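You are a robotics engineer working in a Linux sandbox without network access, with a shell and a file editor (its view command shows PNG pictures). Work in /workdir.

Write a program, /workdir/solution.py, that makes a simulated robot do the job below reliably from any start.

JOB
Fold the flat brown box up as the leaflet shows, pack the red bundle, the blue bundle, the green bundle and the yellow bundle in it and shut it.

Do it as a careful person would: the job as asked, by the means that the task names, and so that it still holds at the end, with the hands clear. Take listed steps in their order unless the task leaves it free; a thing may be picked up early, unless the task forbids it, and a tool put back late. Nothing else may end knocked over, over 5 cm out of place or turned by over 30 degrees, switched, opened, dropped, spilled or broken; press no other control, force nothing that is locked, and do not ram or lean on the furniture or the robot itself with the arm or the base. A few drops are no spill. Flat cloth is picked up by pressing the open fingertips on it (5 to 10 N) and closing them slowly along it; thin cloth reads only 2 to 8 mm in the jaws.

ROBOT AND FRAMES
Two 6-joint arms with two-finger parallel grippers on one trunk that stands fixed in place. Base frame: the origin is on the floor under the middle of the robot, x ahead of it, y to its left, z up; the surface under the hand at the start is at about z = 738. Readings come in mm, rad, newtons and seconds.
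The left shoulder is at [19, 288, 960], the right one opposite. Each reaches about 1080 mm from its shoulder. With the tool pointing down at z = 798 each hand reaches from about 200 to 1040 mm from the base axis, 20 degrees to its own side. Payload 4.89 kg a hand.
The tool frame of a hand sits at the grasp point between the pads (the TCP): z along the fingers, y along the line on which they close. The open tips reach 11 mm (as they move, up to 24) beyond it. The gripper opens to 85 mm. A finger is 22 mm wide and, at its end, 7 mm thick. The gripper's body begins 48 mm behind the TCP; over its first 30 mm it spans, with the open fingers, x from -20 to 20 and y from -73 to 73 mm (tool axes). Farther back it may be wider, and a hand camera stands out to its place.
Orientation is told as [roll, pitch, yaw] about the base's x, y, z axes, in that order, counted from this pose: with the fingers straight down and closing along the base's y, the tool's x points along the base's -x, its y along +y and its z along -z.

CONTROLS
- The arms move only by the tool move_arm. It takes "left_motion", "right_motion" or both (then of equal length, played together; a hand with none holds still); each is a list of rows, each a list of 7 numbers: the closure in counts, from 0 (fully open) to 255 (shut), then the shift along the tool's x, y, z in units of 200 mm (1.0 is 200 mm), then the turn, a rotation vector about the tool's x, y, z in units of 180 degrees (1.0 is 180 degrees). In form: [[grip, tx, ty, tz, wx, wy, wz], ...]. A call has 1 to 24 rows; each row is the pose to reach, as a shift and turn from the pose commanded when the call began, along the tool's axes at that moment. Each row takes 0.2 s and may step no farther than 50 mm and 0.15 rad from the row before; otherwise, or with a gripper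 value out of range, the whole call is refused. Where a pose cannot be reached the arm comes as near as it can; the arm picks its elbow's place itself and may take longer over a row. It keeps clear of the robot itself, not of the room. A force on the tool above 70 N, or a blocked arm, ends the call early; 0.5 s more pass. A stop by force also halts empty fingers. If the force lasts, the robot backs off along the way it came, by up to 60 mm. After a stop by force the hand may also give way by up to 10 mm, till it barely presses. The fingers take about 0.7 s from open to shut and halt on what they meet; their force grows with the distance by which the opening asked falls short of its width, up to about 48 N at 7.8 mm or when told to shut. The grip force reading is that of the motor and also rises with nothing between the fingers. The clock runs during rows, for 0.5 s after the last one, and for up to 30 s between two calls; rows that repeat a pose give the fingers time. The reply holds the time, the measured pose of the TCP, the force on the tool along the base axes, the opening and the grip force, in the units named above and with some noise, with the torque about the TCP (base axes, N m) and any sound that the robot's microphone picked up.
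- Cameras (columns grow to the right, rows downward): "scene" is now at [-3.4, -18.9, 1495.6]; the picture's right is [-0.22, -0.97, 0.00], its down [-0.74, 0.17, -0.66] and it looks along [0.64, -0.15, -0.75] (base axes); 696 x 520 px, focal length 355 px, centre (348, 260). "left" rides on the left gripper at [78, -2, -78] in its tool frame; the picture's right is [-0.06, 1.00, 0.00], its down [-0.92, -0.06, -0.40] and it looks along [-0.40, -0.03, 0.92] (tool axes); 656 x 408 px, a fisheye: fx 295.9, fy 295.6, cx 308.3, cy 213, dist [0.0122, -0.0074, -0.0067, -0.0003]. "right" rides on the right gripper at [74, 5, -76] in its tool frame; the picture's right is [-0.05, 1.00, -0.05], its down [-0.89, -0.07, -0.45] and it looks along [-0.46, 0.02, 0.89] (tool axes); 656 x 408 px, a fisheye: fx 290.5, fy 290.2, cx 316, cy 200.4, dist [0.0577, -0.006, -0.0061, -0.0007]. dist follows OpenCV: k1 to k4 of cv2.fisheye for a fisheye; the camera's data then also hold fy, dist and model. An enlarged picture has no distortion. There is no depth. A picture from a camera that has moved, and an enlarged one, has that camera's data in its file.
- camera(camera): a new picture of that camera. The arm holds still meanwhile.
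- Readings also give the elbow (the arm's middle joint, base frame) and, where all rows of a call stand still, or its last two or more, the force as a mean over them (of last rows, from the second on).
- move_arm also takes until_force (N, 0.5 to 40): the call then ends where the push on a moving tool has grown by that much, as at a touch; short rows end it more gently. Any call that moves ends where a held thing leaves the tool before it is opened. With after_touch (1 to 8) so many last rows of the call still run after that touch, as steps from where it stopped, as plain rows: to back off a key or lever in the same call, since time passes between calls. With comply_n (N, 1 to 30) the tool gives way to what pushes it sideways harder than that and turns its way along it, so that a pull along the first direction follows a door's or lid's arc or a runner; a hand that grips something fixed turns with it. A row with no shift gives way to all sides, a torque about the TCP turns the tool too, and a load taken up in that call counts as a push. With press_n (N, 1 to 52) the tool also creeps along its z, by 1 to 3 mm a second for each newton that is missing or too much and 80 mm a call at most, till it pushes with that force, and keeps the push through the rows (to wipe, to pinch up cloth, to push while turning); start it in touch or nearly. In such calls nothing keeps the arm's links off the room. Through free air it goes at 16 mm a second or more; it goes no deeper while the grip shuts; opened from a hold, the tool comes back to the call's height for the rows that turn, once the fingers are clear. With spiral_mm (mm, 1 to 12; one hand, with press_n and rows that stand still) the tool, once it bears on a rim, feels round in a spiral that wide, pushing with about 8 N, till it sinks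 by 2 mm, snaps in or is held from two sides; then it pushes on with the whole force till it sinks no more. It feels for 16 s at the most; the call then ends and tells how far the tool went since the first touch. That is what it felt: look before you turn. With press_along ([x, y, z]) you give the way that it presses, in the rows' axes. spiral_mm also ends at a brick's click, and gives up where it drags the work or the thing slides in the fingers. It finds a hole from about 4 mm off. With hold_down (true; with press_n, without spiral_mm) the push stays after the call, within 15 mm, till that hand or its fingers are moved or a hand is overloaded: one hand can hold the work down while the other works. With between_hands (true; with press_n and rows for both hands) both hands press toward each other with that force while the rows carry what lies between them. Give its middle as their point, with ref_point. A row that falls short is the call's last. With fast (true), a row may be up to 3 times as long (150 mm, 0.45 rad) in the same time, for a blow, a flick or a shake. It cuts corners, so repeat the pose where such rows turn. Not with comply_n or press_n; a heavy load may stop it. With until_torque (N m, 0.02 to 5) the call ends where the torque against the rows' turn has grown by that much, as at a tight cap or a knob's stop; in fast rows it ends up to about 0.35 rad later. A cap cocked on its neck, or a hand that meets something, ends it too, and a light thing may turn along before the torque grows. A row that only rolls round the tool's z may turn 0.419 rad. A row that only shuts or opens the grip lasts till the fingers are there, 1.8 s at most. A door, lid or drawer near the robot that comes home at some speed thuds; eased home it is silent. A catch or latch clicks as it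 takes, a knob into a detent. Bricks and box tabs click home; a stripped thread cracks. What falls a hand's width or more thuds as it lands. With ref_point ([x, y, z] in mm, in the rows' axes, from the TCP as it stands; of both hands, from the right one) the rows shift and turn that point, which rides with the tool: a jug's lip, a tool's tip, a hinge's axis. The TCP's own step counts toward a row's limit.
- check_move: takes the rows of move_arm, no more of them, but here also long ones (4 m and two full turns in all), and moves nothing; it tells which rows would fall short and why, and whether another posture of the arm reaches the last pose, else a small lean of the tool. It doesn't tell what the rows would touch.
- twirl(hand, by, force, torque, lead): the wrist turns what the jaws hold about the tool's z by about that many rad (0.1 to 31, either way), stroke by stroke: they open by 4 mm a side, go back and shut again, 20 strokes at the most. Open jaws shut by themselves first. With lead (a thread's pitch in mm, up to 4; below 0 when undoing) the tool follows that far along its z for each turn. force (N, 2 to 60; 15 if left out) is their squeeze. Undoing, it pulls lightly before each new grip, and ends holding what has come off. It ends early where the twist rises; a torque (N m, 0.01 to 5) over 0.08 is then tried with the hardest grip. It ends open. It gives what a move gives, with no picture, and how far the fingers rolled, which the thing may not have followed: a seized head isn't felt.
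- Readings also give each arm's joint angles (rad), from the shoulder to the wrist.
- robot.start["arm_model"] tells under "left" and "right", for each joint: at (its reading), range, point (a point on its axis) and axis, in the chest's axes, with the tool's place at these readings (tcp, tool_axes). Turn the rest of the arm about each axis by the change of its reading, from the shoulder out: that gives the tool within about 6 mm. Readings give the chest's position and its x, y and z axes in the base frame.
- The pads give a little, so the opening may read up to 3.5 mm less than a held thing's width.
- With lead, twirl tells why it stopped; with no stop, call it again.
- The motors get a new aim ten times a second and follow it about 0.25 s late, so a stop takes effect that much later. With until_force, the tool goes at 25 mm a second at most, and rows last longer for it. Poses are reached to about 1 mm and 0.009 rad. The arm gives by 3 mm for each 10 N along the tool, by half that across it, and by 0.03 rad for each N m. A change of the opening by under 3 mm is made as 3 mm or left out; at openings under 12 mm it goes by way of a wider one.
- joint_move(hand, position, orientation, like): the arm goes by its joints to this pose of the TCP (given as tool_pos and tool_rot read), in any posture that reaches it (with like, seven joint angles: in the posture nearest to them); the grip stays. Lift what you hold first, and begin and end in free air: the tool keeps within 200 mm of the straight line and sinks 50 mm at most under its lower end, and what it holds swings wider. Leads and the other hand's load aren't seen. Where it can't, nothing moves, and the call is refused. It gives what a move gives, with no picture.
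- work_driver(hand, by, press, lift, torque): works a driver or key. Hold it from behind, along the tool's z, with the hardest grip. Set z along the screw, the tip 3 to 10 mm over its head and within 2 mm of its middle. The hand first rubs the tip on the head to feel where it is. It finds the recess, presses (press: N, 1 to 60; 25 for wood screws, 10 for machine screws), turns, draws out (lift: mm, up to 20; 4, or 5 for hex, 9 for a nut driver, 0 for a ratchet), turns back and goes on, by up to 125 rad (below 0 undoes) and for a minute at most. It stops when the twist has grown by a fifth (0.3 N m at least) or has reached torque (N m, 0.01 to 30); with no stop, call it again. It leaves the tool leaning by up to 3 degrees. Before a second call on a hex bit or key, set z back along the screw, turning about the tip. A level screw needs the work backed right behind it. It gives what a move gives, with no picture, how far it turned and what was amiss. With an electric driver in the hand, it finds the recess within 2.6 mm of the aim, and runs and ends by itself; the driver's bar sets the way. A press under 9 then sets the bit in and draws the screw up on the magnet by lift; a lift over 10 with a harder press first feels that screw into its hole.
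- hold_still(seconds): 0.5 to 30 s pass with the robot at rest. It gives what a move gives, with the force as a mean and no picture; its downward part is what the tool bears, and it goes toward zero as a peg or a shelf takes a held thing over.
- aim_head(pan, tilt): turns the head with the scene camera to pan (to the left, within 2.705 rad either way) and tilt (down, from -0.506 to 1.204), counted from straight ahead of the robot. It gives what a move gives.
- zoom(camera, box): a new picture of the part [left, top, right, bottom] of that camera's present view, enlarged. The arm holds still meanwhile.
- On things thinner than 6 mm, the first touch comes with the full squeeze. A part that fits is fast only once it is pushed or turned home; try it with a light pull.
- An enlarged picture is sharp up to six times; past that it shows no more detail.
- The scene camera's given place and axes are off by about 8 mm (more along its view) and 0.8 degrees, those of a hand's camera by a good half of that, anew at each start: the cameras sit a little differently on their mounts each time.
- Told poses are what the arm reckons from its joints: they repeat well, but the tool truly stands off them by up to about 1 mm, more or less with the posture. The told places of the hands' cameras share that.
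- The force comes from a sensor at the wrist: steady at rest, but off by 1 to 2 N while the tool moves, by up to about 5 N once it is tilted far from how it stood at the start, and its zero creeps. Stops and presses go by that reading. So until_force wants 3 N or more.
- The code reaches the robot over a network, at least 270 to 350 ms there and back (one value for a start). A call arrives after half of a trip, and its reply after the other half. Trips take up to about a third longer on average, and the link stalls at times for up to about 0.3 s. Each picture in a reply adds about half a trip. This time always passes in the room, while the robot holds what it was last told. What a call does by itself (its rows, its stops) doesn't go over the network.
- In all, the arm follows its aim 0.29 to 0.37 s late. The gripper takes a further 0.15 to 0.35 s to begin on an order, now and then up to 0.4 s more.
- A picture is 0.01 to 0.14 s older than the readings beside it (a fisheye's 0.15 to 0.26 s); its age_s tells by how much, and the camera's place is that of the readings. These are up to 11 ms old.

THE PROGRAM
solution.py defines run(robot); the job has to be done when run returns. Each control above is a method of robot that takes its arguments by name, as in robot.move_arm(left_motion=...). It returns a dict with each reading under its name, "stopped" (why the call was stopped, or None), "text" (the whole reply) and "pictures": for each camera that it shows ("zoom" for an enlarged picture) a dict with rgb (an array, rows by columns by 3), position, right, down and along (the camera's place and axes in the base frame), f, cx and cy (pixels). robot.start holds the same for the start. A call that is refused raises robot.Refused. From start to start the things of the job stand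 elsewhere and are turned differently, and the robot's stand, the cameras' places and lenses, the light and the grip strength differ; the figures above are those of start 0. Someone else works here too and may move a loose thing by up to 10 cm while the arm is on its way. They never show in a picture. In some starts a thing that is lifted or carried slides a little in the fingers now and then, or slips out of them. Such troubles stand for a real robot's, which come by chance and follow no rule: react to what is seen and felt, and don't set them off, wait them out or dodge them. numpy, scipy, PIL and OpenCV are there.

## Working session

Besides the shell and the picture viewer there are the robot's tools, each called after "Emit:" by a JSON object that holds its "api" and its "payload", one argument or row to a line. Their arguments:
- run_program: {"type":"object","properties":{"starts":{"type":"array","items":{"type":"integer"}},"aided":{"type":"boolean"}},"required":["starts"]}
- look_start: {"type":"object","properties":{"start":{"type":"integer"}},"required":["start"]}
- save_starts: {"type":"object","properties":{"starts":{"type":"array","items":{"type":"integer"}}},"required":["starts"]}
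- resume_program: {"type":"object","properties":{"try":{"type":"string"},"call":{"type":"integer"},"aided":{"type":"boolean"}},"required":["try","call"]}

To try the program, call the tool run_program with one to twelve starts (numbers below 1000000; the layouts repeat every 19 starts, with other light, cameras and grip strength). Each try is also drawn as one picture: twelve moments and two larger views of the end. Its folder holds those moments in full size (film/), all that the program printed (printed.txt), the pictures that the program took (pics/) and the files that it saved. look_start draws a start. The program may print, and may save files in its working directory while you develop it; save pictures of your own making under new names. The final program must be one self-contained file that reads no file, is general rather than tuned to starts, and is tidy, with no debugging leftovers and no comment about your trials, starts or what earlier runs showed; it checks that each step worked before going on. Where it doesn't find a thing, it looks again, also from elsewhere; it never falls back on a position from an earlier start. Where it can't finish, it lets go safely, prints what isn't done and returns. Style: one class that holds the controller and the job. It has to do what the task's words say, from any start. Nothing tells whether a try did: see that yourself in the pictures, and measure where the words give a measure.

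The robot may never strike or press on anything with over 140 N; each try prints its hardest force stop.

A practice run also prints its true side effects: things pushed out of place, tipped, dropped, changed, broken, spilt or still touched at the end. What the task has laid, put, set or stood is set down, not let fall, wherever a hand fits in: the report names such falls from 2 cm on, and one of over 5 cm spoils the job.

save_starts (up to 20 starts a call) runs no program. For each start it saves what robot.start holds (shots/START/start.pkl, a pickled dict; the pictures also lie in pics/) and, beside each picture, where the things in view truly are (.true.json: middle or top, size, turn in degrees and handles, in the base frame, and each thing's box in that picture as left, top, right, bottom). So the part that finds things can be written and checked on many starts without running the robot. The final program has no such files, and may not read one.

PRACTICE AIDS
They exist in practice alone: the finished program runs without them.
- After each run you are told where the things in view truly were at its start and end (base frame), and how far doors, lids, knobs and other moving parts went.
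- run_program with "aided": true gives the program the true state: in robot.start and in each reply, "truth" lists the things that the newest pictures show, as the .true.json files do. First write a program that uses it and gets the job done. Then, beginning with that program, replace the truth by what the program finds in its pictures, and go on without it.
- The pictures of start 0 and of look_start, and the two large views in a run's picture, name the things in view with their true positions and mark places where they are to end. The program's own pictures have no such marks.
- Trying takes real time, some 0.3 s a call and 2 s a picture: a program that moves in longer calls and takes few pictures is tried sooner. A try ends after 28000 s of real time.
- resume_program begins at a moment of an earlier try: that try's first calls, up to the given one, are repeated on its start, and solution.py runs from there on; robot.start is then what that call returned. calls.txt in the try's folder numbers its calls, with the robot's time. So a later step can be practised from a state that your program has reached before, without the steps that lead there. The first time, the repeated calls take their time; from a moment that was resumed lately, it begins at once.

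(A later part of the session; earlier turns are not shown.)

```bash
cd /workdir && ls && cat lib.py && cat steps.py
```

```text
arm.py
exp
last.sh
lib.py
mont.py
pics
runs
shots
solution.py
start0
steps.py
survey
tmp
vis.py
import numpy as np, json, pickle, time, cv2
from scipy.spatial.transform import Rotation as Rot
np.set_printoptions(precision=1,suppress=True,linewidth=200)
_log=open('log.txt','w')
def print(*a): _log.write(' '.join(map(str,a))+'\n'); _log.flush()
R0=np.diag([-1.,1,-1])
def rot(axis,deg):
    a=np.array({'x':(1,0,0),'y':(0,1,0),'z':(0,0,1)}.get(axis,axis) if isinstance(axis,str) else axis,float)
    return Rot.from_rotvec(a/np.linalg.norm(a)*np.radians(deg)).as_matrix()
def V(*a): return np.array(a,float)
class Dev:
    def __init__(s,robot):
        s.r=robot; s.last=robot.start; s.cmd={}; s.grip={}; s.T={}; s.n=0
        s.note(robot.start)
        for h in('left','right'):
            s.cmd[h]=s.pose(h); w=s.last[h+'_gripper_width']; s.grip[h]=255 if w<4 else max(0,round(255*(1-w/85.3)))
    def note(s,r):
        s.last={**s.last,**r}
        s.fresh=set()
        for t in r.get('truth') or []:
            n=t['name'].replace('flat brown box ','');s.T[n]=t;s.fresh.add(n)
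        return r
    def call(s,name,**k):
        s.n+=1
        return s.note(getattr(s.r,name)(**k))
    def pose(s,h):
        return V(*s.last[h+'_tool_pos']),Rot.from_euler('xyz',s.last[h+'_tool_rot']).as_matrix()@R0
    def force(s,h): return V(*s.last[h+'_force'])
    def frame(s,c,yaw): s.c=V(*c); s.B=rot('z',yaw)
    def W(s,p): return s.c+s.B@V(*p)
    def L(s,p): return s.B.T@(V(*p)-s.c)
    def tip(s,p,R,off=(0,0,24)):
        "pose with tool point off at box point p; R: box-frame rotation applied to the fingers-down pose"
        Rw=s.B@R@R0
        return s.W(p)-Rw@V(*off),Rw
    def at(s,h,off=(0,0,24)):
        p,R=s.pose(h); return s.L(p+R@V(*off))
    def interp(s,h,wps,step,turn):
        p0,Ra=s.cmd[h]; g=s.grip[h]; out=[]
        for w in wps:
            p1,Rb=w[:2]
            if len(w)>2: g=w[2]
            rv=Rot.from_matrix(Ra.T@Rb).as_rotvec()
            n=max(1,int(np.ceil(max(np.linalg.norm(p1-p0)/step,np.linalg.norm(rv)/turn))))
            for k in range(1,n+1): out.append((p0+(p1-p0)*k/n,Ra@Rot.from_rotvec(rv*k/n).as_matrix(),g))
            p0,Ra=p1,Rb
        return out
    def move(s,left=None,right=None,step=40,turn=0.14,**opt):
        P={h:s.interp(h,w,step,turn) for h,w in(('left',left),('right',right)) if w}
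        n=max(map(len,P.values()))
        for h in P: P[h]+=[P[h][-1]]*(n-len(P[h]))
        i=0
        while i<n:
            a={}
            for h in P:
                p0,Ra=s.cmd[h]
                a[h+'_motion']=[[float(g),*map(float,Ra.T@(p-p0)/200),*map(float,Rot.from_matrix(Ra.T@R).as_rotvec()/np.pi)] for p,R,g in P[h][i:i+24]]
            r=s.call('move_arm',**a,**opt)
            for h in P:
                e=P[h][i:i+24][-1]; s.cmd[h]=e[:2]; s.grip[h]=e[2]
                if r['stopped'] or 'press_n' in opt: s.cmd[h]=s.pose(h)
                elif np.linalg.norm(s.pose(h)[0]-e[0])>12: print('   !! short',h,s.pose(h)[0]-e[0])
            s.extra(r)
            if r['stopped'] and 'held thing left' in r['stopped']: i+=int(r['stopped'].split()[3]); continue
            if r['stopped']:
                assert 'until_force' in opt or 'until_torque' in opt, r['stopped']
                break
            i+=24
        return r
    def extra(s,r):
        x=[l for l in r['text'].split('\n') if not l.startswith(('time_s','left_','right_','chest','head','left joints allow','right joints allow','stopped in','stops so far'))]
        if x or (r['stopped'] and 'as much as was asked' not in r['stopped']): print('   >>',s.n,(r['stopped'] or '')[:90],'|',' / '.join(x)[:400])
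    def sync(s,h): s.cmd[h]=s.pose(h)
    off=(0,0,24)
    def show(s,tag,h=None,parts=()):
        o=f'[{s.n}] {tag} t={s.last["time_s"]}'
        for k in ([h] if h else []): o+=f' {k[0]} {s.at(k,s.off)} F{s.B.T@s.force(k)} w{s.last[k+"_gripper_width"]}'
        for n in parts:
            if n in s.T: o+=f' {"".join(x[0] for x in n.split())}={s.T[n].get("now")}'+('' if n in s.fresh else '?')
        if 'flat brown box' in s.fresh:
            b=s.T['flat brown box'];o+=f' box{s.L(b["centre"])} {b["yaw"]} t{b["tilt"]}'
        print(o)
    def angles(s):
        print('   ',{n:t['now'] for n,t in s.T.items() if 'now' in t and n in s.fresh})
    def zoomat(s,P,half,cam='scene'):
        if cam!='scene' or not hasattr(s,'sc'):
            p=s.call('camera',camera=cam)['pictures'][cam]
            if cam=='scene': s.sc=p
        else: p=s.sc
        d=V(*P)-p['position'];x,y,z=d@p['right'],d@p['down'],d@p['along'];H,Wd=p['rgb'].shape[:2]
        if cam=='scene': a,b=x/z,y/z
        else:
            r=np.hypot(x,y);t=np.arctan2(r,z);t*=1+p['dist'][0]*t*t;a,b=x/r*t,y/r*t
        u,v=p['cx']+p['f']*a,p['cy']+p['f']*b;w=half*p['f']/np.linalg.norm(d);hh=w*H/Wd
        return s.call('zoom',camera=cam,box=[int(max(0,u-w)),int(max(0,v-hh)),int(min(Wd,u+w)),int(min(H,v+hh))])['pictures']['zoom']
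    def snap(s,name,P,half=150,cam='scene'):
        p=s.zoomat(P,half,cam); cv2.imwrite(f's_{name}.png',p['rgb'][:,:,::-1]); return p
    def hold(s,h,p,R,f=20,g=255,off=(0,0,24)):
        s.move(**{h:[(*s.tip((p[0],p[1],110),R,off),g),s.tip((p[0],p[1],p[2]+8),R,off)]})
        s.move(**{h:[s.tip((p[0],p[1],p[2]-8),R,off)]},step=2,until_force=4)
        P,Rw=s.cmd[h]; s.move(**{h:[(P,Rw)]*3},press_n=f,hold_down=True,press_along=list(Rw.T@V(0,0,-1))); s.show('hold',h)
    def up(s,h,dz=80,g=None):
        P,R=s.cmd[h]; s.move(**{h:[(P+V(0,0,dz),R)]})
I=np.eye(3)
def cs(a): return np.cos(np.radians(a)),np.sin(np.radians(a))
def reach(w): return 24+np.sqrt(57.15**2-(w/2-6.2)**2)-56.81
def cnt(w): return float(np.clip(255*(1-w/85.3),0,255))
X,Y,Z=np.eye(3)
class Job(Dev):
    def P(s,p,yaw,w=0,lean=None,d=(0,0,0)):
        "tips' middle shifted by d (box axes, before the lean) is at p"
        L=I if lean is None else lean
        R=s.B@L@rot('z',yaw)@R0
        return s.W(V(*p)-L@V(*d))-R[:,2]*reach(w),R,cnt(w)
    def tips(s,h,d=(0,0,0)):
        return s.at(h,(0,0,reach(s.last[h+'_gripper_width'])))+V(*d)
    def st(s,tag,h,*parts):
        s.off=(0,0,reach(s.last[h+'_gripper_width'])); s.show(tag,h,parts)
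    def go(s,h,wps,**k): return s.move(**{h:wps},**k)
    def press(s,h,f):
        P,R=s.cmd[h]; s.go(h,[(P,R)]*3,press_n=f,hold_down=True,press_along=list(R.T@V(0,0,-1)))
    def hold_floor(s,h,p,deg=40,w=40,f=50):
        sg=1 if h=='left' else -1
        k=dict(yaw=90*sg,w=w,lean=rot('x',-deg*sg))
        z=3+9*cs(deg)[1]
        s.go(h,[s.P((*p,110),**k),s.P((*p,z+6),**k)])
        s.go(h,[s.P((*p,z-8),**k)],step=3,until_force=4); s.st('touch',h)
        s.press(h,f); s.st('hold',h)
    def air(s,h,wps,**k):
        r=s.go(h,wps+wps[-1:],**k); p,R=s.cmd[h]; q,Q=s.pose(h)
        g=1 if np.linalg.norm(q-p)>2 else 0.6
        s.cmd[h]=(p+g*(q-p),R@Rot.from_rotvec(g*Rot.from_matrix(R.T@Q).as_rotvec()).as_matrix())
        return r
    def pry(s,h,hinge,o,r,yaw,name,top=45,want=20):
        hinge=V(*hinge,0); k=dict(yaw=yaw,d=-6.5*o)
        s.air(h,[s.P(hinge+o*(r+6)+Z*70,**k),s.P(hinge+o*(r+6)+Z*6,**k)])
        f0=s.force(h); q=r-9
        s.go(h,[s.P(hinge+o*(r+4),**k),s.P(hinge+o*r-Z*0.3,**k)]+[s.P(hinge+o*q-Z*0.8,**k)]*3,step=4); s.st('edge',h,name)
        f=(s.B.T@(s.force(h)-f0))@o
        q-=np.clip((want-f)/2.2,-3,4)
        s.go(h,[s.P(hinge+o*q-Z*0.8,**k)]*2+[s.P(hinge+o*(r*cs(a)[0]+q-r)+Z*((r-3)*cs(a)[1]-0.8),**k) for a in (top/4,top/2,top*3/4,top)],step=9); s.st('pried',h,name)
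        s.go(h,[s.P(hinge+o*(r*cs(top)[0]-1)+Z*(r*cs(top)[1]+1),**k),s.P(hinge+o*(r+8)+Z*(r*cs(top)[1]-3),**k)],step=7); s.st('rel',h,name)
        assert s.T[name]['now']>8
        return f
    def side(s,h,sx,y,yaw):
        name='right side' if sx>0 else 'left side'; o=X*sx; hinge=V(96.5*sx,y,1.5)
        print('err',s.pry(h,hinge[:2],o,43.2,yaw,name))
        s.track()
        w=56;k=dict(yaw=yaw,w=w,d=o*w/2,lean=rot('y',4*sx))
        pt=lambda a,r,dz=0: s.P(hinge+o*(r*cs(a)[0]+1.5*cs(a)[1])+Z*(r*cs(a)[1]-1.5*cs(a)[0]+dz),**k)
        s.go(h,[pt(0,50,40)]*3+[pt(0,50,2)],step=20); s.st('down',h,name)
        s.go(h,[pt(15,42,-9),pt(30,42,-9),pt(45,42,-9),pt(60,42,-9),pt(75,42,-8),pt(90,35),pt(105,35),pt(120,35),pt(140,35),pt(159,35)],step=8); s.st('over',h,name)
        s.call('hold_still',seconds=7); s.st('over',h,name,name[:-4]+'back ear')
        s.go(h,[pt(140,35),pt(115,36),pt(95,36),pt(75,40,-6),pt(65,43,-8),pt(65,43,35)],step=14); s.st('rel',h,name)
    def ear(s,h,sx,sy,yaw):
        sd='right' if sx>0 else 'left'; N=(sd+' side',sd+(' back ear' if sy>0 else ' front ear'))
        def pt(x,y,z=22,w=42): return s.P((sx*(x+w/2),sy*y,z),yaw,w)
        s.go(h,[pt(150,130,70),pt(150,130,20),pt(140,116,20)])
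        s.go(h,[pt(100,114,20),pt(80,108),pt(73,96),pt(73,88)],step=10); s.st('ear90',h,*N)
        s.go(h,[pt(73,66),pt(73,60,w=28),pt(76,48,w=24),pt(76,48,w=24),pt(76,48,w=24)],step=10); s.st('ear150',h,*N)
        s.go(h,[pt(68,60,24,w=42),pt(65,75,35),pt(65,80,70)],step=12); s.st('rel',h,*N)
    def unhold(s,h,dz=70):
        P,R=s.cmd[h]; s.air(h,[(P+Z*(dz+18),R)])
    def track(s):
        M={'right side':(96.5,0),'left side':(-96.5,0),'front wall':(0,-81.5),'back wall':(0,81.5)}
        A=[(0,0)];Bp=[s.T['flat brown box']['centre'][:2]]
        for n,m in M.items():
            if n in s.fresh: A.append(m);Bp.append(s.T[n]['pivot'][:2])
        if 'lid' in s.fresh and abs(s.T['back wall']['now'])<2 and abs(s.T['lid']['now'])<2:
            A+=[(0,124.6),(0,201)];Bp+=[s.T['lid']['pivot'][:2],s.T['lid']['centre'][:2]]
        if len(A)<3: print('   track: too few'); return
        A=np.array(A)@[1,1j];Bp=np.array(Bp)@[1,1j]
        e=np.vdot(A-A.mean(),Bp-Bp.mean());e/=abs(e);c=Bp.mean()-e*A.mean()
        s.frame([c.real,c.imag,s.c[2] if hasattr(s,'c') else s.T['flat brown box']['foot_top_z'][0]],np.degrees(np.angle(e))); print('   track',s.c,round(np.degrees(np.angle(e)),2),len(A))
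    def true_side(s,h,sx,y):
        pt=lambda x,z: s.P((sx*(x-21),y,z),-90,42)
        s.go(h,[pt(116,62),pt(116,30),pt(100,30),pt(94,30),pt(94,30),pt(110,30),pt(110,70)],step=15); s.st('true',h,'right side' if sx>0 else 'left side')
    def fold(s,h,hinge,o,r,yaw,name,top,lean=4):
        s.pry(h,hinge,o,r,yaw,name,want=17); s.track(); hinge=V(*hinge,1.5)
        w=r+13;k=dict(yaw=yaw,w=w,d=o*w/2,lean=rot(np.cross(Z,o),lean)); c=r-8
        pt=lambda a,r,dz=0: s.P(hinge+o*(r*cs(a)[0]+1.5*cs(a)[1])+Z*(r*cs(a)[1]-1.5*cs(a)[0]+dz),**k)
        s.go(h,[pt(0,r+7,40)]*3+[pt(0,r+7,2+lean/9)],step=20)
        s.go(h,[pt(a,r-1,-r/5) for a in (17,30,45,60,75)]+[pt(a,c) for a in range(90,top,15)]+[pt(top,c)]*2,step=8); s.st('over',h,name)
        s.call('hold_still',seconds=6); s.st('over',h,name)
        s.go(h,[pt(a,c) for a in range(top-20,90,-20)]+[pt(75,r-3,-6),pt(65,r,-8),pt(65,r,35)],step=14); s.st('rel',h,name)
```

```bash
cd /workdir && for f in exp/e11.py exp/front.py exp/e12.py exp/e13.py exp/e14.py exp/survey.py last.sh vis.py arm.py mont.py; do echo "=== $f"; cat $f; done
```

```text
=== exp/e11.py
def run(robot):
    s=Job(robot); s.frame([480.7,110.7,738],8.75)
    s.press('right',50); s.st('hold','right')
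    s.side('left',1,35,-90)
    s.go('left',[s.P((80,100,80),-90),s.P((-100,100,80),-90)])
    s.side('left',-1,35,-90)
    s.ear('left',-1,1,-90)
    s.go('left',[s.P((-60,110,80),-90,42)])
    s.ear('left',1,1,-90)
    s.unhold('right')
    s.move(left=[s.P((40,130,130),-90,40),s.P((20,130,130),0,40),s.P((0,100,130),90,40,rot('x',-40))],right=[s.P((0,-150,120),-90,42)])
    s.hold_floor('left',(0,25)); s.track()
    s.air('right',[s.P((-100,-114,80),-90,42)])
    s.ear('right',-1,-1,-90); s.true_side('right',-1,-50)
    s.go('right',[s.P((-90,-110,80),-90,42),s.P((60,-110,80),-90,42)])
    s.ear('right',1,-1,-90); s.true_side('right',1,-50)
    s.angles()
    s.air('right',[s.P((80,-130,80),-90,0),s.P((0,-190,80),0,0)]); s.track()
    print('CALLS',s.n)
    front(s)
=== exp/front.py
def front(s,skip=False):
    h='right';N=('front wall','wall top','inner wall','right side','right front ear','left front ear')
    hinge=V(0,-124.6,0);o=-Y;r=47.9;k=dict(yaw=0,d=-6.5*o);top=75
    if not skip: s.air(h,[s.P(hinge+o*(r+6)+Z*70,**k),s.P(hinge+o*(r+6)+Z*6,**k)])
    q=r-7
    s.go(h,[s.P(hinge+o*(r+4),**k),s.P(hinge+o*r-Z*0.3,**k)]+[s.P(hinge+o*q-Z*0.8,**k)]*3,step=4); s.st('edge',h,*N)
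    s.go(h,[s.P(hinge+o*(r*cs(a)[0]+(q-r)*(1-a/105))+Z*((r-2)*cs(a)[1]-0.8),**k) for a in (11,22,33,44)],step=9); s.st('pried',h,*N)
    s.call('hold_still',seconds=3)
    s.go(h,[s.P(hinge+o*(r+8)+Z*35,**k)],step=10); s.st('rel',h,*N); s.track()
    u=lambda a: V(0,-cs(a)[0],cs(a)[1]); H=V(0,-81.5,1.5)
    C=lambda a,b,r: H+43.1*u(a)+6.9*u(a+b-min(30,b/2))+(r-6.9)*u(a+b)+1.5*u(a+b-90)
    F=lambda a,r: H+r*u(a)+1.5*u(a-90)
    lo=lambda p,l,w=64: s.P(p,0,w,rot('x',l),-w/2*Y)
    s.air(h,[lo((0,-215,45),10),lo((0,-190,20),30),lo((0,-182,8),30)])
    s.go(h,[lo((0,-175,5.5),30),lo((0,-168,6),30),lo(C(0,35,38),30),lo(C(12,45,26),30),lo(F(35,56),30)],step=6); s.st('30',h,*N)
    s.go(h,[lo(F(50,48),30),lo(F(65,40),30),lo(F(78,36),30),lo(F(88,36),30)],step=6); s.st('90',h,*N)
    s.snap('a',s.W((0,-60,50)),150)
    s.call('hold_still',seconds=2)
    roll(s)
def roll(s):
    h='right';N=('front wall','wall top','inner wall','right side','right front ear','left front ear')
    u=lambda a: V(0,-cs(a)[0],cs(a)[1]); H=V(0,-81.5,1.5)
    C=lambda a,b,r: H+43.1*u(a)+6.9*u(a+b-min(30,b/2))+(r-6.9)*u(a+b)+1.5*u(a+b-90)
    F=lambda a,r: H+r*u(a)+1.5*u(a-90)
    lo=lambda p,l,w=64: s.P(p,0,w,rot('x',l),-w/2*Y)
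    s.go(h,[lo(F(60,38),30),lo(F(30,45),35),lo((0,-170,28),35),lo((0,-232,45),35),lo((0,-215,30),35,34),lo((0,-205,27),35,34)],step=15); s.st('rel',h,*N)
    up=lambda p,l,w=34: s.P(p,0,w,rot('x',l),(w/2+6.5)*Y)
    s.go(h,[up(C(40,20,36),35),up(C(60,35,36),35),up(C(85,45,34),35),up(C(88,65,32),30)],step=8); s.st('p2',h,*N)
    s.go(h,[up(C(88,90,34),20)],step=5); s.st('p2',h,*N)
    s.go(h,[lo((0,-85,30),5,34)],step=5); s.st('p2',h,*N)
    s.snap('b',s.W((0,-60,50)),150)
    s.go(h,[lo((0,-84,22),0,30),lo((0,-84,16),0,24)],step=3); s.st('p2',h,*N)
    s.go(h,[lo((0,-83.5,12),0,w) for w in (20,16,12)]+[s.P((0,-78,12-0.0),0,0)]*4,step=5); s.st('shut',h,*N)
    s.snap('c',s.W((0,-60,50)),150)
    s.go(h,[s.P((0,-78,12),0,30)]*3+[s.P((0,-78,70),0,30),s.P((0,-200,100),0,30)],step=25); s.st('open',h,*N)
    s.snap('d',s.W((0,-60,50)),150)
    s.angles()
=== exp/e12.py
def run(robot):
    s=Job(robot); s.frame([483.4,111.2,738],8.06)
    h='right';N=('front wall','wall top','inner wall','right side','right front ear','left front ear')
    lo=lambda p,l,w=64: s.P(p,0,w,rot('x',l),-w/2*Y)
    s.cmd[h]=lo((0,-85,30),5,34)[:2]
    s.go(h,[lo((0,-84,22),0,30),lo((0,-84,16),0,26)],step=3); s.st('p2',h,*N)
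    s.go(h,[lo((0,-83.5,14),0,22)]*3,step=3); s.st('p2',h,*N)
    s.go(h,[lo((0,-83.5,16),0,16)]*3,step=3); s.st('p2',h,*N)
    s.go(h,[s.P((0,-78,17),0,0)]*4,step=5); s.st('shut',h,*N); print(s.last['right_grasp_force'])
    s.go(h,[s.P((0,-78,8),0,0)]*2,step=3); s.st('down',h,*N)
    s.go(h,[s.P((0,-78,14),0,16)]*3); s.st('open',h,*N)
    s.go(h,[s.P((0,-78,14),0,30)]*3+[s.P((0,-78,70),0,30),s.P((0,-200,100),0,30)],step=25); s.st('open',h,*N)
    s.snap('d',s.W((0,-60,50)),150)
    s.angles()
=== exp/e13.py
def run(robot):
    s=Job(robot); s.frame([483.4,111.2,738],8.06)
    h='right';N=('front wall','wall top','inner wall')
    s.air(h,[s.P((0,-78,70),0,0),s.P((0,-78,52),0,0)])
    s.go(h,[s.P((0,-78,38),0,0)]*2,step=3); s.st('top',h,*N)
    s.go(h,[s.P((0,-78,70),0,0)]); s.st('top',h,*N)
    s.unhold('left')
    s.move(left=[s.P((0,200,130),90,0),s.P((60,260,130),0,0),s.P((120,260,100),-90,0)],right=[s.P((0,-100,130),-90,40),s.P((0,0,130),-90,40,rot('x',40))])
    s.hold_floor('right',(0,168)); s.track()
    s.call('aim_head',pan=0.4,tilt=0.95)
    s.fold('left',(92,220),X,35,-90,'right lid wing',175)
    s.go('left',[s.P((80,250,80),-90),s.P((-100,250,80),-90)])
    s.fold('left',(-92,220),-X,35,-90,'left lid wing',175)
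    s.go('left',[s.P((-80,280,80),-90),s.P((0,320,80),0)])
    print(list(s.T))
    s.fold('left',(0,277.4),Y,35,0,[n for n in s.T if 'flap' in n][0],195,15)
    s.snap('a',s.W((0,150,50)),220)
    s.angles()
=== exp/e14.py
def run(robot):
    s=Job(robot); s.frame([484.9,111.6,738],7.6)
    N=('back wall','lid','lid flap','right lid wing','right back ear')
    s.call('aim_head',pan=0.1,tilt=0.95)
    s.unhold('right',100)
    s.hold_floor('right',(0,15)); s.track()
    h='left';k=dict(yaw=0,d=-6.5*Y);r=197.4
    pt=lambda a,q,dz=0: s.P((0,81.5+r*cs(a)[0]+q,r*cs(a)[1]+dz),**k)
    s.air(h,[pt(0,8,70),pt(0,8,6)])
    s.go(h,[pt(0,4),pt(0,-4.5,-.5),pt(0,-4.5,-.5)],step=4); s.st('edge',h,*N)
    s.go(h,[pt(a,-4.5,-.5-a/20) for a in (5,10,15,20,25,30)],step=10); s.st('pried',h,*N)
    s.call('hold_still',seconds=2)
    s.go(h,[pt(30,45)],step=15); s.st('rel',h,*N)
    k=dict(yaw=90,w=40,lean=rot('x',-50),d=-9*Y)
    pt=lambda a,r: s.P((0,81.5+r*cs(a)[0]+2*cs(a)[1],1.5+r*cs(a)[1]-2*cs(a)[0]),**k)
    s.air(h,[s.P((0,310,110),90,40),s.P((0,300,80),**k),s.P((0,290,22),**k)])
    s.go(h,[s.P((0,262,22),**k)]+[pt(a,178) for a in range(15,50,8)],step=15); s.st('47',h,*N)
    s.go(h,[pt(a,175) for a in range(55,100,8)],step=20); s.st('95',h,*N)
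    s.snap('a',s.W((0,50,100)),220)
    s.call('hold_still',seconds=3)
    s.go(h,[pt(a,175) for a in range(85,40,-10)]+[pt(35,190),pt(33,240),s.P((0,300,260),**k)],step=25); s.st('rel',h,*N)
    h='right'; s.unhold(h,100); s.track()
    s.call('aim_head',pan=-0.25,tilt=0.9)
    for n,x in zip(('red','blue','green','yellow'),(63,21,-21,-63)):
        t=s.T[n+' bundle']; c=s.L(t['centre']); yaw=t['yaw']-7.6-90; yaw=(yaw+180)%180-180
        s.air(h,[s.P((0,-60,130),-90,60),s.P((*c[:2],130),yaw,60),s.P((*c[:2],6),yaw,60)])
        P,R=s.cmd[h];g=cnt(20); s.go(h,[(P+Z*4,R,g)]*3); s.st('grip',h); print(s.last['right_grasp_force'])
        q=lambda p,yaw: (*s.P(p,yaw,26)[:2],g)
        s.go(h,[q((*c[:2],110),yaw),q((x,0,110),-90),q((x,0,14),-90)])
        s.go(h,[q((x,0,2),-90)],step=2,until_force=3); s.st('set',h)
        P,R=s.cmd[h]; s.go(h,[(P,R,cnt(33))]*3+[(P+Z*100,R)])
        print(n,s.L(s.T[n+' bundle']['centre']),s.T[n+' bundle']['yaw'])
    s.air(h,[s.P((0,-150,130),-90,40,rot('x',45))])
    del s.sc; s.snap('b',s.W((0,50,50)),180)
    s.angles()
=== exp/survey.py
def run(robot):
    s=Job(robot); D={'start':{k:v for k,v in robot.start.items() if k!='pictures'}}
    def pic(name,cam='scene',box=None):
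        r=s.call('zoom',camera=cam,box=box) if box else s.call('camera',camera=cam)
        p=r['pictures']['zoom' if box else cam]; p['read']={k:v for k,v in s.last.items() if k not in('pictures','truth','text','arm_model')}; D[name]=p
    s.move(**{h:[(s.cmd[h][0]*[1,1,0]+Z*1100,R0),(V(480,y,1140),R0)] for h,y in(('left',330),('right',max(-450,s.cmd['right'][0][1])))})
    s.call('aim_head',pan=-0.1,tilt=0.9)
    pic('wide'); s.sc=D['wide']
    pic('L',box=[90,110,410,350]); pic('R',box=[330,110,650,350])
    s.track(); D['frame']=(s.c,s.B)
    D['blank']=s.zoomat(s.W((0,70,0)),300)
    for h,views in(('right',[((0,-90,200),-90),((-90,-20,200),-180),((90,-20,200),0),((0,-130,80),-90)]),):
        for i,(p,yaw) in enumerate(views):
            s.go(h,([s.P((0,-90,200),-90,85)] if i==2 else [])+[s.P(p,yaw,85)]*2); pic(h+str(i),h)
    D['T']=s.T
    pickle.dump(D,open('survey.pkl','wb'))
    s.go('right',[(V(380,-300,1100),R0)]); s.call('aim_head',pan=0,tilt=-0.4)
=== last.sh
#!/bin/bash
cd /workdir; R=$(ls -d runs/* | tail -1); echo $R; cut -c1-${1:-220} $R/log.txt $R/printed.txt
=== vis.py
import cv2,numpy as np,json
def load(f):
    p=json.load(open(f[:-4]+'.json'))
    for k in('position','right','down','along'): p[k]=np.array(p[k],float)
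    p['rgb']=cv2.imread(f)[:,:,::-1].copy()
    return p
def proj(p,P):
    d=np.asarray(P,float)-p['position']; x=d@p['right'];y=d@p['down'];z=d@p['along']
    if p.get('model')=='fisheye':
        r=np.hypot(x,y)+1e-9; t=np.arctan2(r,z); k=p['dist']
        td=t*(1+k[0]*t**2+k[1]*t**4+k[2]*t**6+k[3]*t**8)
        a,b=x/r*td,y/r*td
    else:
        z=np.maximum(z,1e-3);a,b=x/z,y/z
    return np.stack([p['cx']+p['f']*a,p['cy']+p.get('fy',p['f'])*b],-1)
def truth(i):
    T={}
    for c in('scene','left','right'):
        t=json.load(open(f'shots/{i}/pics/000_{c}.true.json'))
        for x in (t if isinstance(t,list) else t['things']): T[x['name']]=x
    return T
=== arm.py
import numpy as np,pickle
from scipy.spatial.transform import Rotation as Rot
M=pickle.load(open('/workdir/shots/0/start.pkl','rb'))['arm_model']
def fk(h,q):
    m=M[h];R=np.eye(3);t=np.array([0,0,960.]);pts=[];ax=[]
    for p,a,q0,qi in zip(m['point'],m['axis'],m['at'],q):
        p=np.array(p);a=np.array(a);pts.append(R@p+t);ax.append(R@a)
        r=Rot.from_rotvec(a*(qi-q0)).as_matrix();t=t+R@(p-r@p);R=R@r
    return R@m['tcp']+t,R@np.array(m['tool_axes']).T,np.array(pts),np.array(ax)
def ik(h,P,R,q):
    q=np.array(q,float)
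    for _ in range(60):
        p,r,pts,ax=fk(h,q);e=np.r_[(P-p)/300,Rot.from_matrix(R@r.T).as_rotvec()]
        if np.abs(e).max()<1e-4: return q,True
        J=np.r_[np.cross(ax,p-pts).T/300,ax.T];d=np.linalg.solve(J.T@J+1e-4*np.eye(7),J.T@e);q+=d/max(1,np.abs(d).max()/0.3)
    return q,False
=== mont.py
import cv2,numpy as np,sys
def mont(files,out,cols=3,scale=1.0):
    ims=[cv2.imread(f) for f in files]
    ims=[cv2.resize(i,None,fx=scale,fy=scale,interpolation=cv2.INTER_AREA) if scale!=1 else i for i in ims]
    h=max(i.shape[0] for i in ims);w=max(i.shape[1] for i in ims)
    rows=(len(ims)+cols-1)//cols
    M=np.zeros((rows*h,cols*w,3),np.uint8)
    for k,(i,f) in enumerate(zip(ims,files)):
        cv2.putText(i,f.split('/')[-1][:-4],(5,18),0,0.6,(0,0,255),2)
        M[k//cols*h:k//cols*h+i.shape[0],k%cols*w:k%cols*w+i.shape[1]]=i
    cv2.imwrite(out,M); print(M.shape)
if __name__=='__main__':
    mont(sys.argv[4:],sys.argv[1],int(sys.argv[2]),float(sys.argv[3]))
```

View /workdir/start0/pics/000_scene.png

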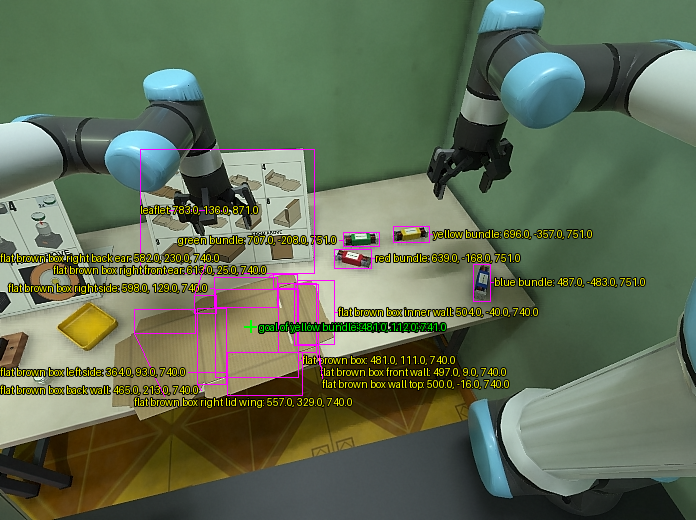

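```bash
cd /workdir && ls runs | tail -30 && ls runs/029_start0 runs/030_start0 && cat runs/030_start0/log.txt && cat runs/029_start0/log.txt | tail -30; ls pics tmp
```

```text
020_start0
021_start0
022_start0
023_start0
024_start0
025_start0
026_start0
027_start0
028_start0
029_start0
030_start0
032_start0
032_start1
032_start2
032_start3
032_start4
032_start5
032_start6
032_start7
032_start8
032_start9
033_start10
033_start11
033_start12
033_start13
033_start14
033_start15
033_start16
033_start17
033_start18
runs/029_start0:
calls.txt
film
film.png
log.txt
pics
printed.txt
s_a.png
solution.py

runs/030_start0:
calls.txt
film
film.png
log.txt
pics
printed.txt
s_a.png
solution.py
   !! short right [ -2.5   3.3 -24.8]
[4] touch t=314.7 r [-0.  14.6 10.2] F[-0.1 -0.6  0.2] w40.0 box[ 0.  -0.6  2. ] 8.0 t0
[5] hold t=316.2 r [ 0.6 14.5  9.6] F[-6.7 -2.1 38.5] w41.8 box[ 0.  -0.6  2. ] 8.0 t0
   track [484.5 111.3 738. ] 7.52 7
[7] edge t=320.3 l [  0.9 283.7   0.7] F[-0.8  9.2  3.1] w0.0 bw=0.1 l=-0.1 lf=143.9 rlw=101.6? rbe=81.6 box[ 0.4 -0.4  2. ] 8.0 t0
[8] pried t=323.7 l [  0.2 255.8  96.9] F[1.6 4.1 0.1] w0.0 bw=14.4 l=19.7 lf=112.8 rlw=101.6? rbe=81.6 box[ 0.4 -0.4  2. ] 8.0 t0
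[10] rel t=328.3 l [ -0.1 304.2  98.6] F[ 0.5 -0.3  0.8] w0.0 bw=0.1 l=4.4 lf=102.5 rlw=101.6? rbe=81.6 box[ 0.4 -0.4  2. ] 8.0 t0
[12] 47 t=337.0 l [ -0.2 210.  123.4] F[-0.4 -0.9  0.3] w40.0 bw=0.1 l=5.5 lf=102.5 rlw=101.6? rbe=81.6 box[ 0.4 -0.4  2. ] 8.0 t0
[13] 95 t=340.4 l [ -0.   74.  168.9] F[-0.4 -0.3  1.8] w40.0 bw=0.1 l=5.5 lf=102.5? rlw=101.6? rbe=81.6 box[ 0.4 -0.4  2. ] 8.0 t0
[17] rel t=350.5 l [ -0.5 305.7 253.3] F[-0.9 -0.9  1.1] w40.0 bw=0.1 l=5.5 lf=102.5? rlw=101.5 rbe=81.5 box[ 0.4 -0.4  2. ] 8.0 t0
   >> 18 stopped in row 3 (right hand): the held thing left the tool; the commanded pose is now the | 
   track [485. 111. 738.] 7.72 5
[22] grip t=361.6 r [ 114.6 -296.8    4.6] F[ 0.6 -0.3  0. ] w26.6 box[0. 0. 2.] 7.0 t0
32.8
[24] set t=367.4 r [63.4  0.7  7.7] F[ 0.6 -0.2  0.5] w26.6 box[0. 0. 2.] 7.0 t0
red [63.6  0.5 16. ] 8.0
   >> 26 stopped in row 19 (right hand): the arm was blocked (forearm on something outside); the co | the right forearm leant on something, up to 54 N
   >> 2  | heard: click, click
[2] top t=202.8 r [ -0.  -77.1  46.3] F[-6.2  0.2 18.7] w0.0 fw=89.4 wt=86.6 iw=92.4 box[ 0.6 -0.3  2. ] 8.0 t0
[3] top t=204.0 r [ -0.2 -78.2  69.6] F[ 0.  -0.4 -0.5] w0.0 fw=89.3 wt=86.6 iw=92.4 box[ 0.6 -0.3  2. ] 8.0 t0
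   !! short left [ -0.3  -1.9 -16.5]
[8] touch t=218.7 r [ -0.6 167.7  10.1] F[-0.5 -0.4  0.4] w40.0 box[ 0.6 -0.3  2. ] 8.0 t0
[9] hold t=220.3 r [  0.1 167.9   9.5] F[-3.6 -3.6 33.7] w41.0 box[ 0.6 -0.3  2. ] 8.0 t0
   track [483.7 111.3 738. ] 7.8 6
[12] edge t=227.4 l [131.  219.5   1. ] F[17.7 -1.1 -0.6] w0.0 rlw=1.2 box[ 0.3 -0.3  2. ] 8.0 t0
[13] pried t=229.5 l [120.2 219.6  25.2] F[13.4 -0.8  5.9] w0.0 rlw=47.0 box[ 0.3 -0.3  2. ] 8.0 t0
[14] rel t=231.5 l [141.6 219.5  20.8] F[-0.5 -0.  -0.4] w0.0 rlw=20.1 box[ 0.3 -0.3  2. ] 8.0 t0
   track [484.1 111.5 738. ] 7.97 6
[16] over t=238.2 l [ 41.7 220.    8.6] F[0.2 0.9 4.7] w47.9 rlw=169.3 box[-0.1 -0.5  2. ] 8.0 t0
[17] over t=245.1 l [ 41.4 220.    8.1] F[-0.2  0.6  4.2] w47.9 rlw=171.2 box[-0.1 -0.5  2. ] 8.0 t0
[18] rel t=248.1 l [ 84.5 219.7  68.2] F[-0.3  0.  -0.2] w47.9 rlw=101.6 box[-0.1 -0.5  2. ] 8.0 t0
[21] edge t=255.2 l [-130.5  220.4   -1.3] F[-17.1   1.5   7. ] w0.0 llw=-0.0 box[-0.1 -0.5  2. ] 8.0 t0
[22] pried t=257.4 l [-121.1  220.9   21.2] F[-17.6   1.9   5.7] w0.0 llw=40.1 box[1.  0.4 2. ] 8.0 t0
[23] rel t=259.3 l [-141.7  220.1   21.4] F[0.5 0.  0.1] w0.0 llw=16.2 box[1.  0.4 2. ] 8.0 t0
   track [484.6 111.6 738. ] 7.57 6
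[25] over t=266.2 l [-40.5 219.9   8.4] F[-0.5  0.2  4.6] w47.9 llw=170.6 box[0.4 0.4 2. ] 8.0 t0
[26] over t=273.0 l [-40.5 220.    8.2] F[-0.5  0.4  3.8] w47.5 llw=171.3 box[0.4 0.4 2. ] 8.0 t0
[27] rel t=276.0 l [-84.4 220.1  68.8] F[ 0.2  0.1 -0.9] w47.5 llw=101.6 box[0.4 0.4 2. ] 8.0 t0
['flat brown box', 'red bundle', 'inside', 'green bundle', 'yellow bundle', 'back wall', 'right back ear', 'left back ear', 'right side', 'left side', 'inner wall', 'wall top', 'front wall', 'left front ear', 'lid', 'right lid wing', 'lid flap', 'yellow tray', 'left lid wing']
[30] edge t=284.3 l [  0.6 316.3   0.2] F[ 0.5 20.7  3.2] w0.0 lf=0.0 box[0.4 0.4 2. ] 8.0 t0
[31] pried t=286.4 l [  0.8 305.8  24.6] F[-1.7 15.2  8.5] w0.0 lf=46.2 box[0.4 0.4 2. ] 8.0 t0
[32] rel t=288.4 l [  0.2 327.1  21.8] F[ 0.1 -0.5  0.3] w0.0 lf=19.6 box[0.4 0.4 2. ] 8.0 t0
   track [484.9 111.6 738. ] 7.43 6
[34] over t=295.4 l [  0.4 232.6   8.2] F[-3.4 12.6 18.4] w50.0 lf=172.0 box[0.1 0.4 2. ] 8.0 t0
[35] over t=302.3 l [  0.5 232.5   8.1] F[-3.  12.8 18.3] w50.0 lf=172.0 box[-0.  -0.6  2. ] 8.0 t0
[36] rel t=305.4 l [  0.1 269.9  73.1] F[ 0.1 -0.6 -0.6] w47.5 lf=102.4 box[-0.  -0.6  2. ] 8.0 t0
    {'back wall': -0.1, 'right back ear': 81.6, 'left back ear': 81.5, 'right side': 90.4, 'left side': 90.6, 'lid': 0.1, 'right lid wing': 101.6, 'lid flap': 102.4, 'left lid wing': 101.6}
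pics:

tmp:
a.png
b.png
m.png
m0.png
m1.png
m2.png
rect.png
```

View /workdir/runs/029_start0/s_a.png

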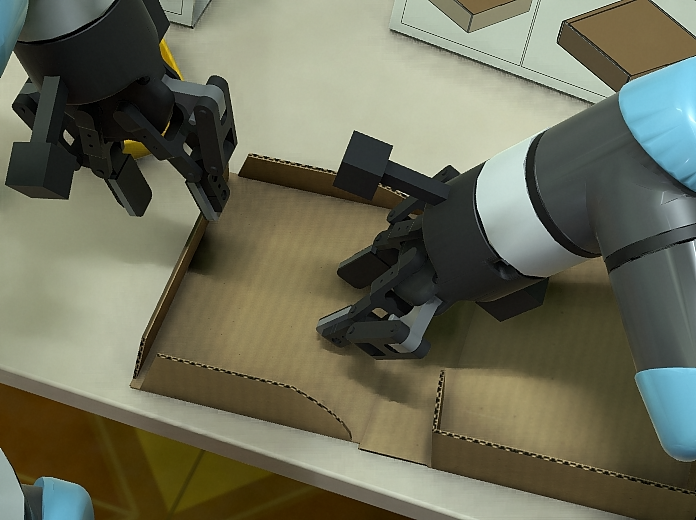

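```bash
cd /workdir && ls runs/032_start2/pics runs/032_start0/pics; ls runs | head -30; ls runs/00*/pics | head -40
```

```text
runs/032_start0/pics:
000_left.json
000_left.png
000_right.json
000_right.png
000_scene.json
000_scene.png
003_scene.json
003_scene.png
004_zoom.json
004_zoom.png
005_zoom.json
005_zoom.png
006_zoom.json
006_zoom.png
009_right.json
009_right.png
011_right.json
011_right.png
015_right.json
015_right.png
018_right.json
018_right.png

runs/032_start2/pics:
000_left.json
000_left.png
000_right.json
000_right.png
000_scene.json
000_scene.png
004_scene.json
004_scene.png
005_zoom.json
005_zoom.png
006_zoom.json
006_zoom.png
002_start0
003_start0
004_start0
005_start0
006_start0
007_start0
008_start0
009_start0
010_start0
011_start0
012_start0
013_start0
014_start0
015_start0
016_start0
017_start0
018_start0
019_start0
020_start0
021_start0
022_start0
023_start0
024_start0
025_start0
026_start0
027_start0
028_start0
029_start0
030_start0
032_start0
runs/002_start0/pics:
000_left.json
000_left.png
000_right.json
000_right.png
000_scene.json
000_scene.png
003_scene.json
003_scene.png
004_zoom.json
004_zoom.png
005_zoom.json
005_zoom.png
006_zoom.json
006_zoom.png
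007_zoom.json
007_zoom.png
008_zoom.json
008_zoom.png
009_zoom.json
009_zoom.png
010_zoom.json
010_zoom.png
011_zoom.json
011_zoom.png
012_zoom.json
012_zoom.png
014_zoom.json
014_zoom.png
015_zoom.json
015_zoom.png
016_zoom.json
016_zoom.png
018_left.json
018_left.png
019_zoom.json
019_zoom.png
021_zoom.json
021_zoom.png
022_zoom.json
```

```bash
cd /workdir && python3 mont.py tmp/m.png 3 0.5 runs/002_start0/pics/00[4-9]_zoom.png runs/002_start0/pics/01[0-2]_zoom.png
```

```text
(780, 1044, 3)
```

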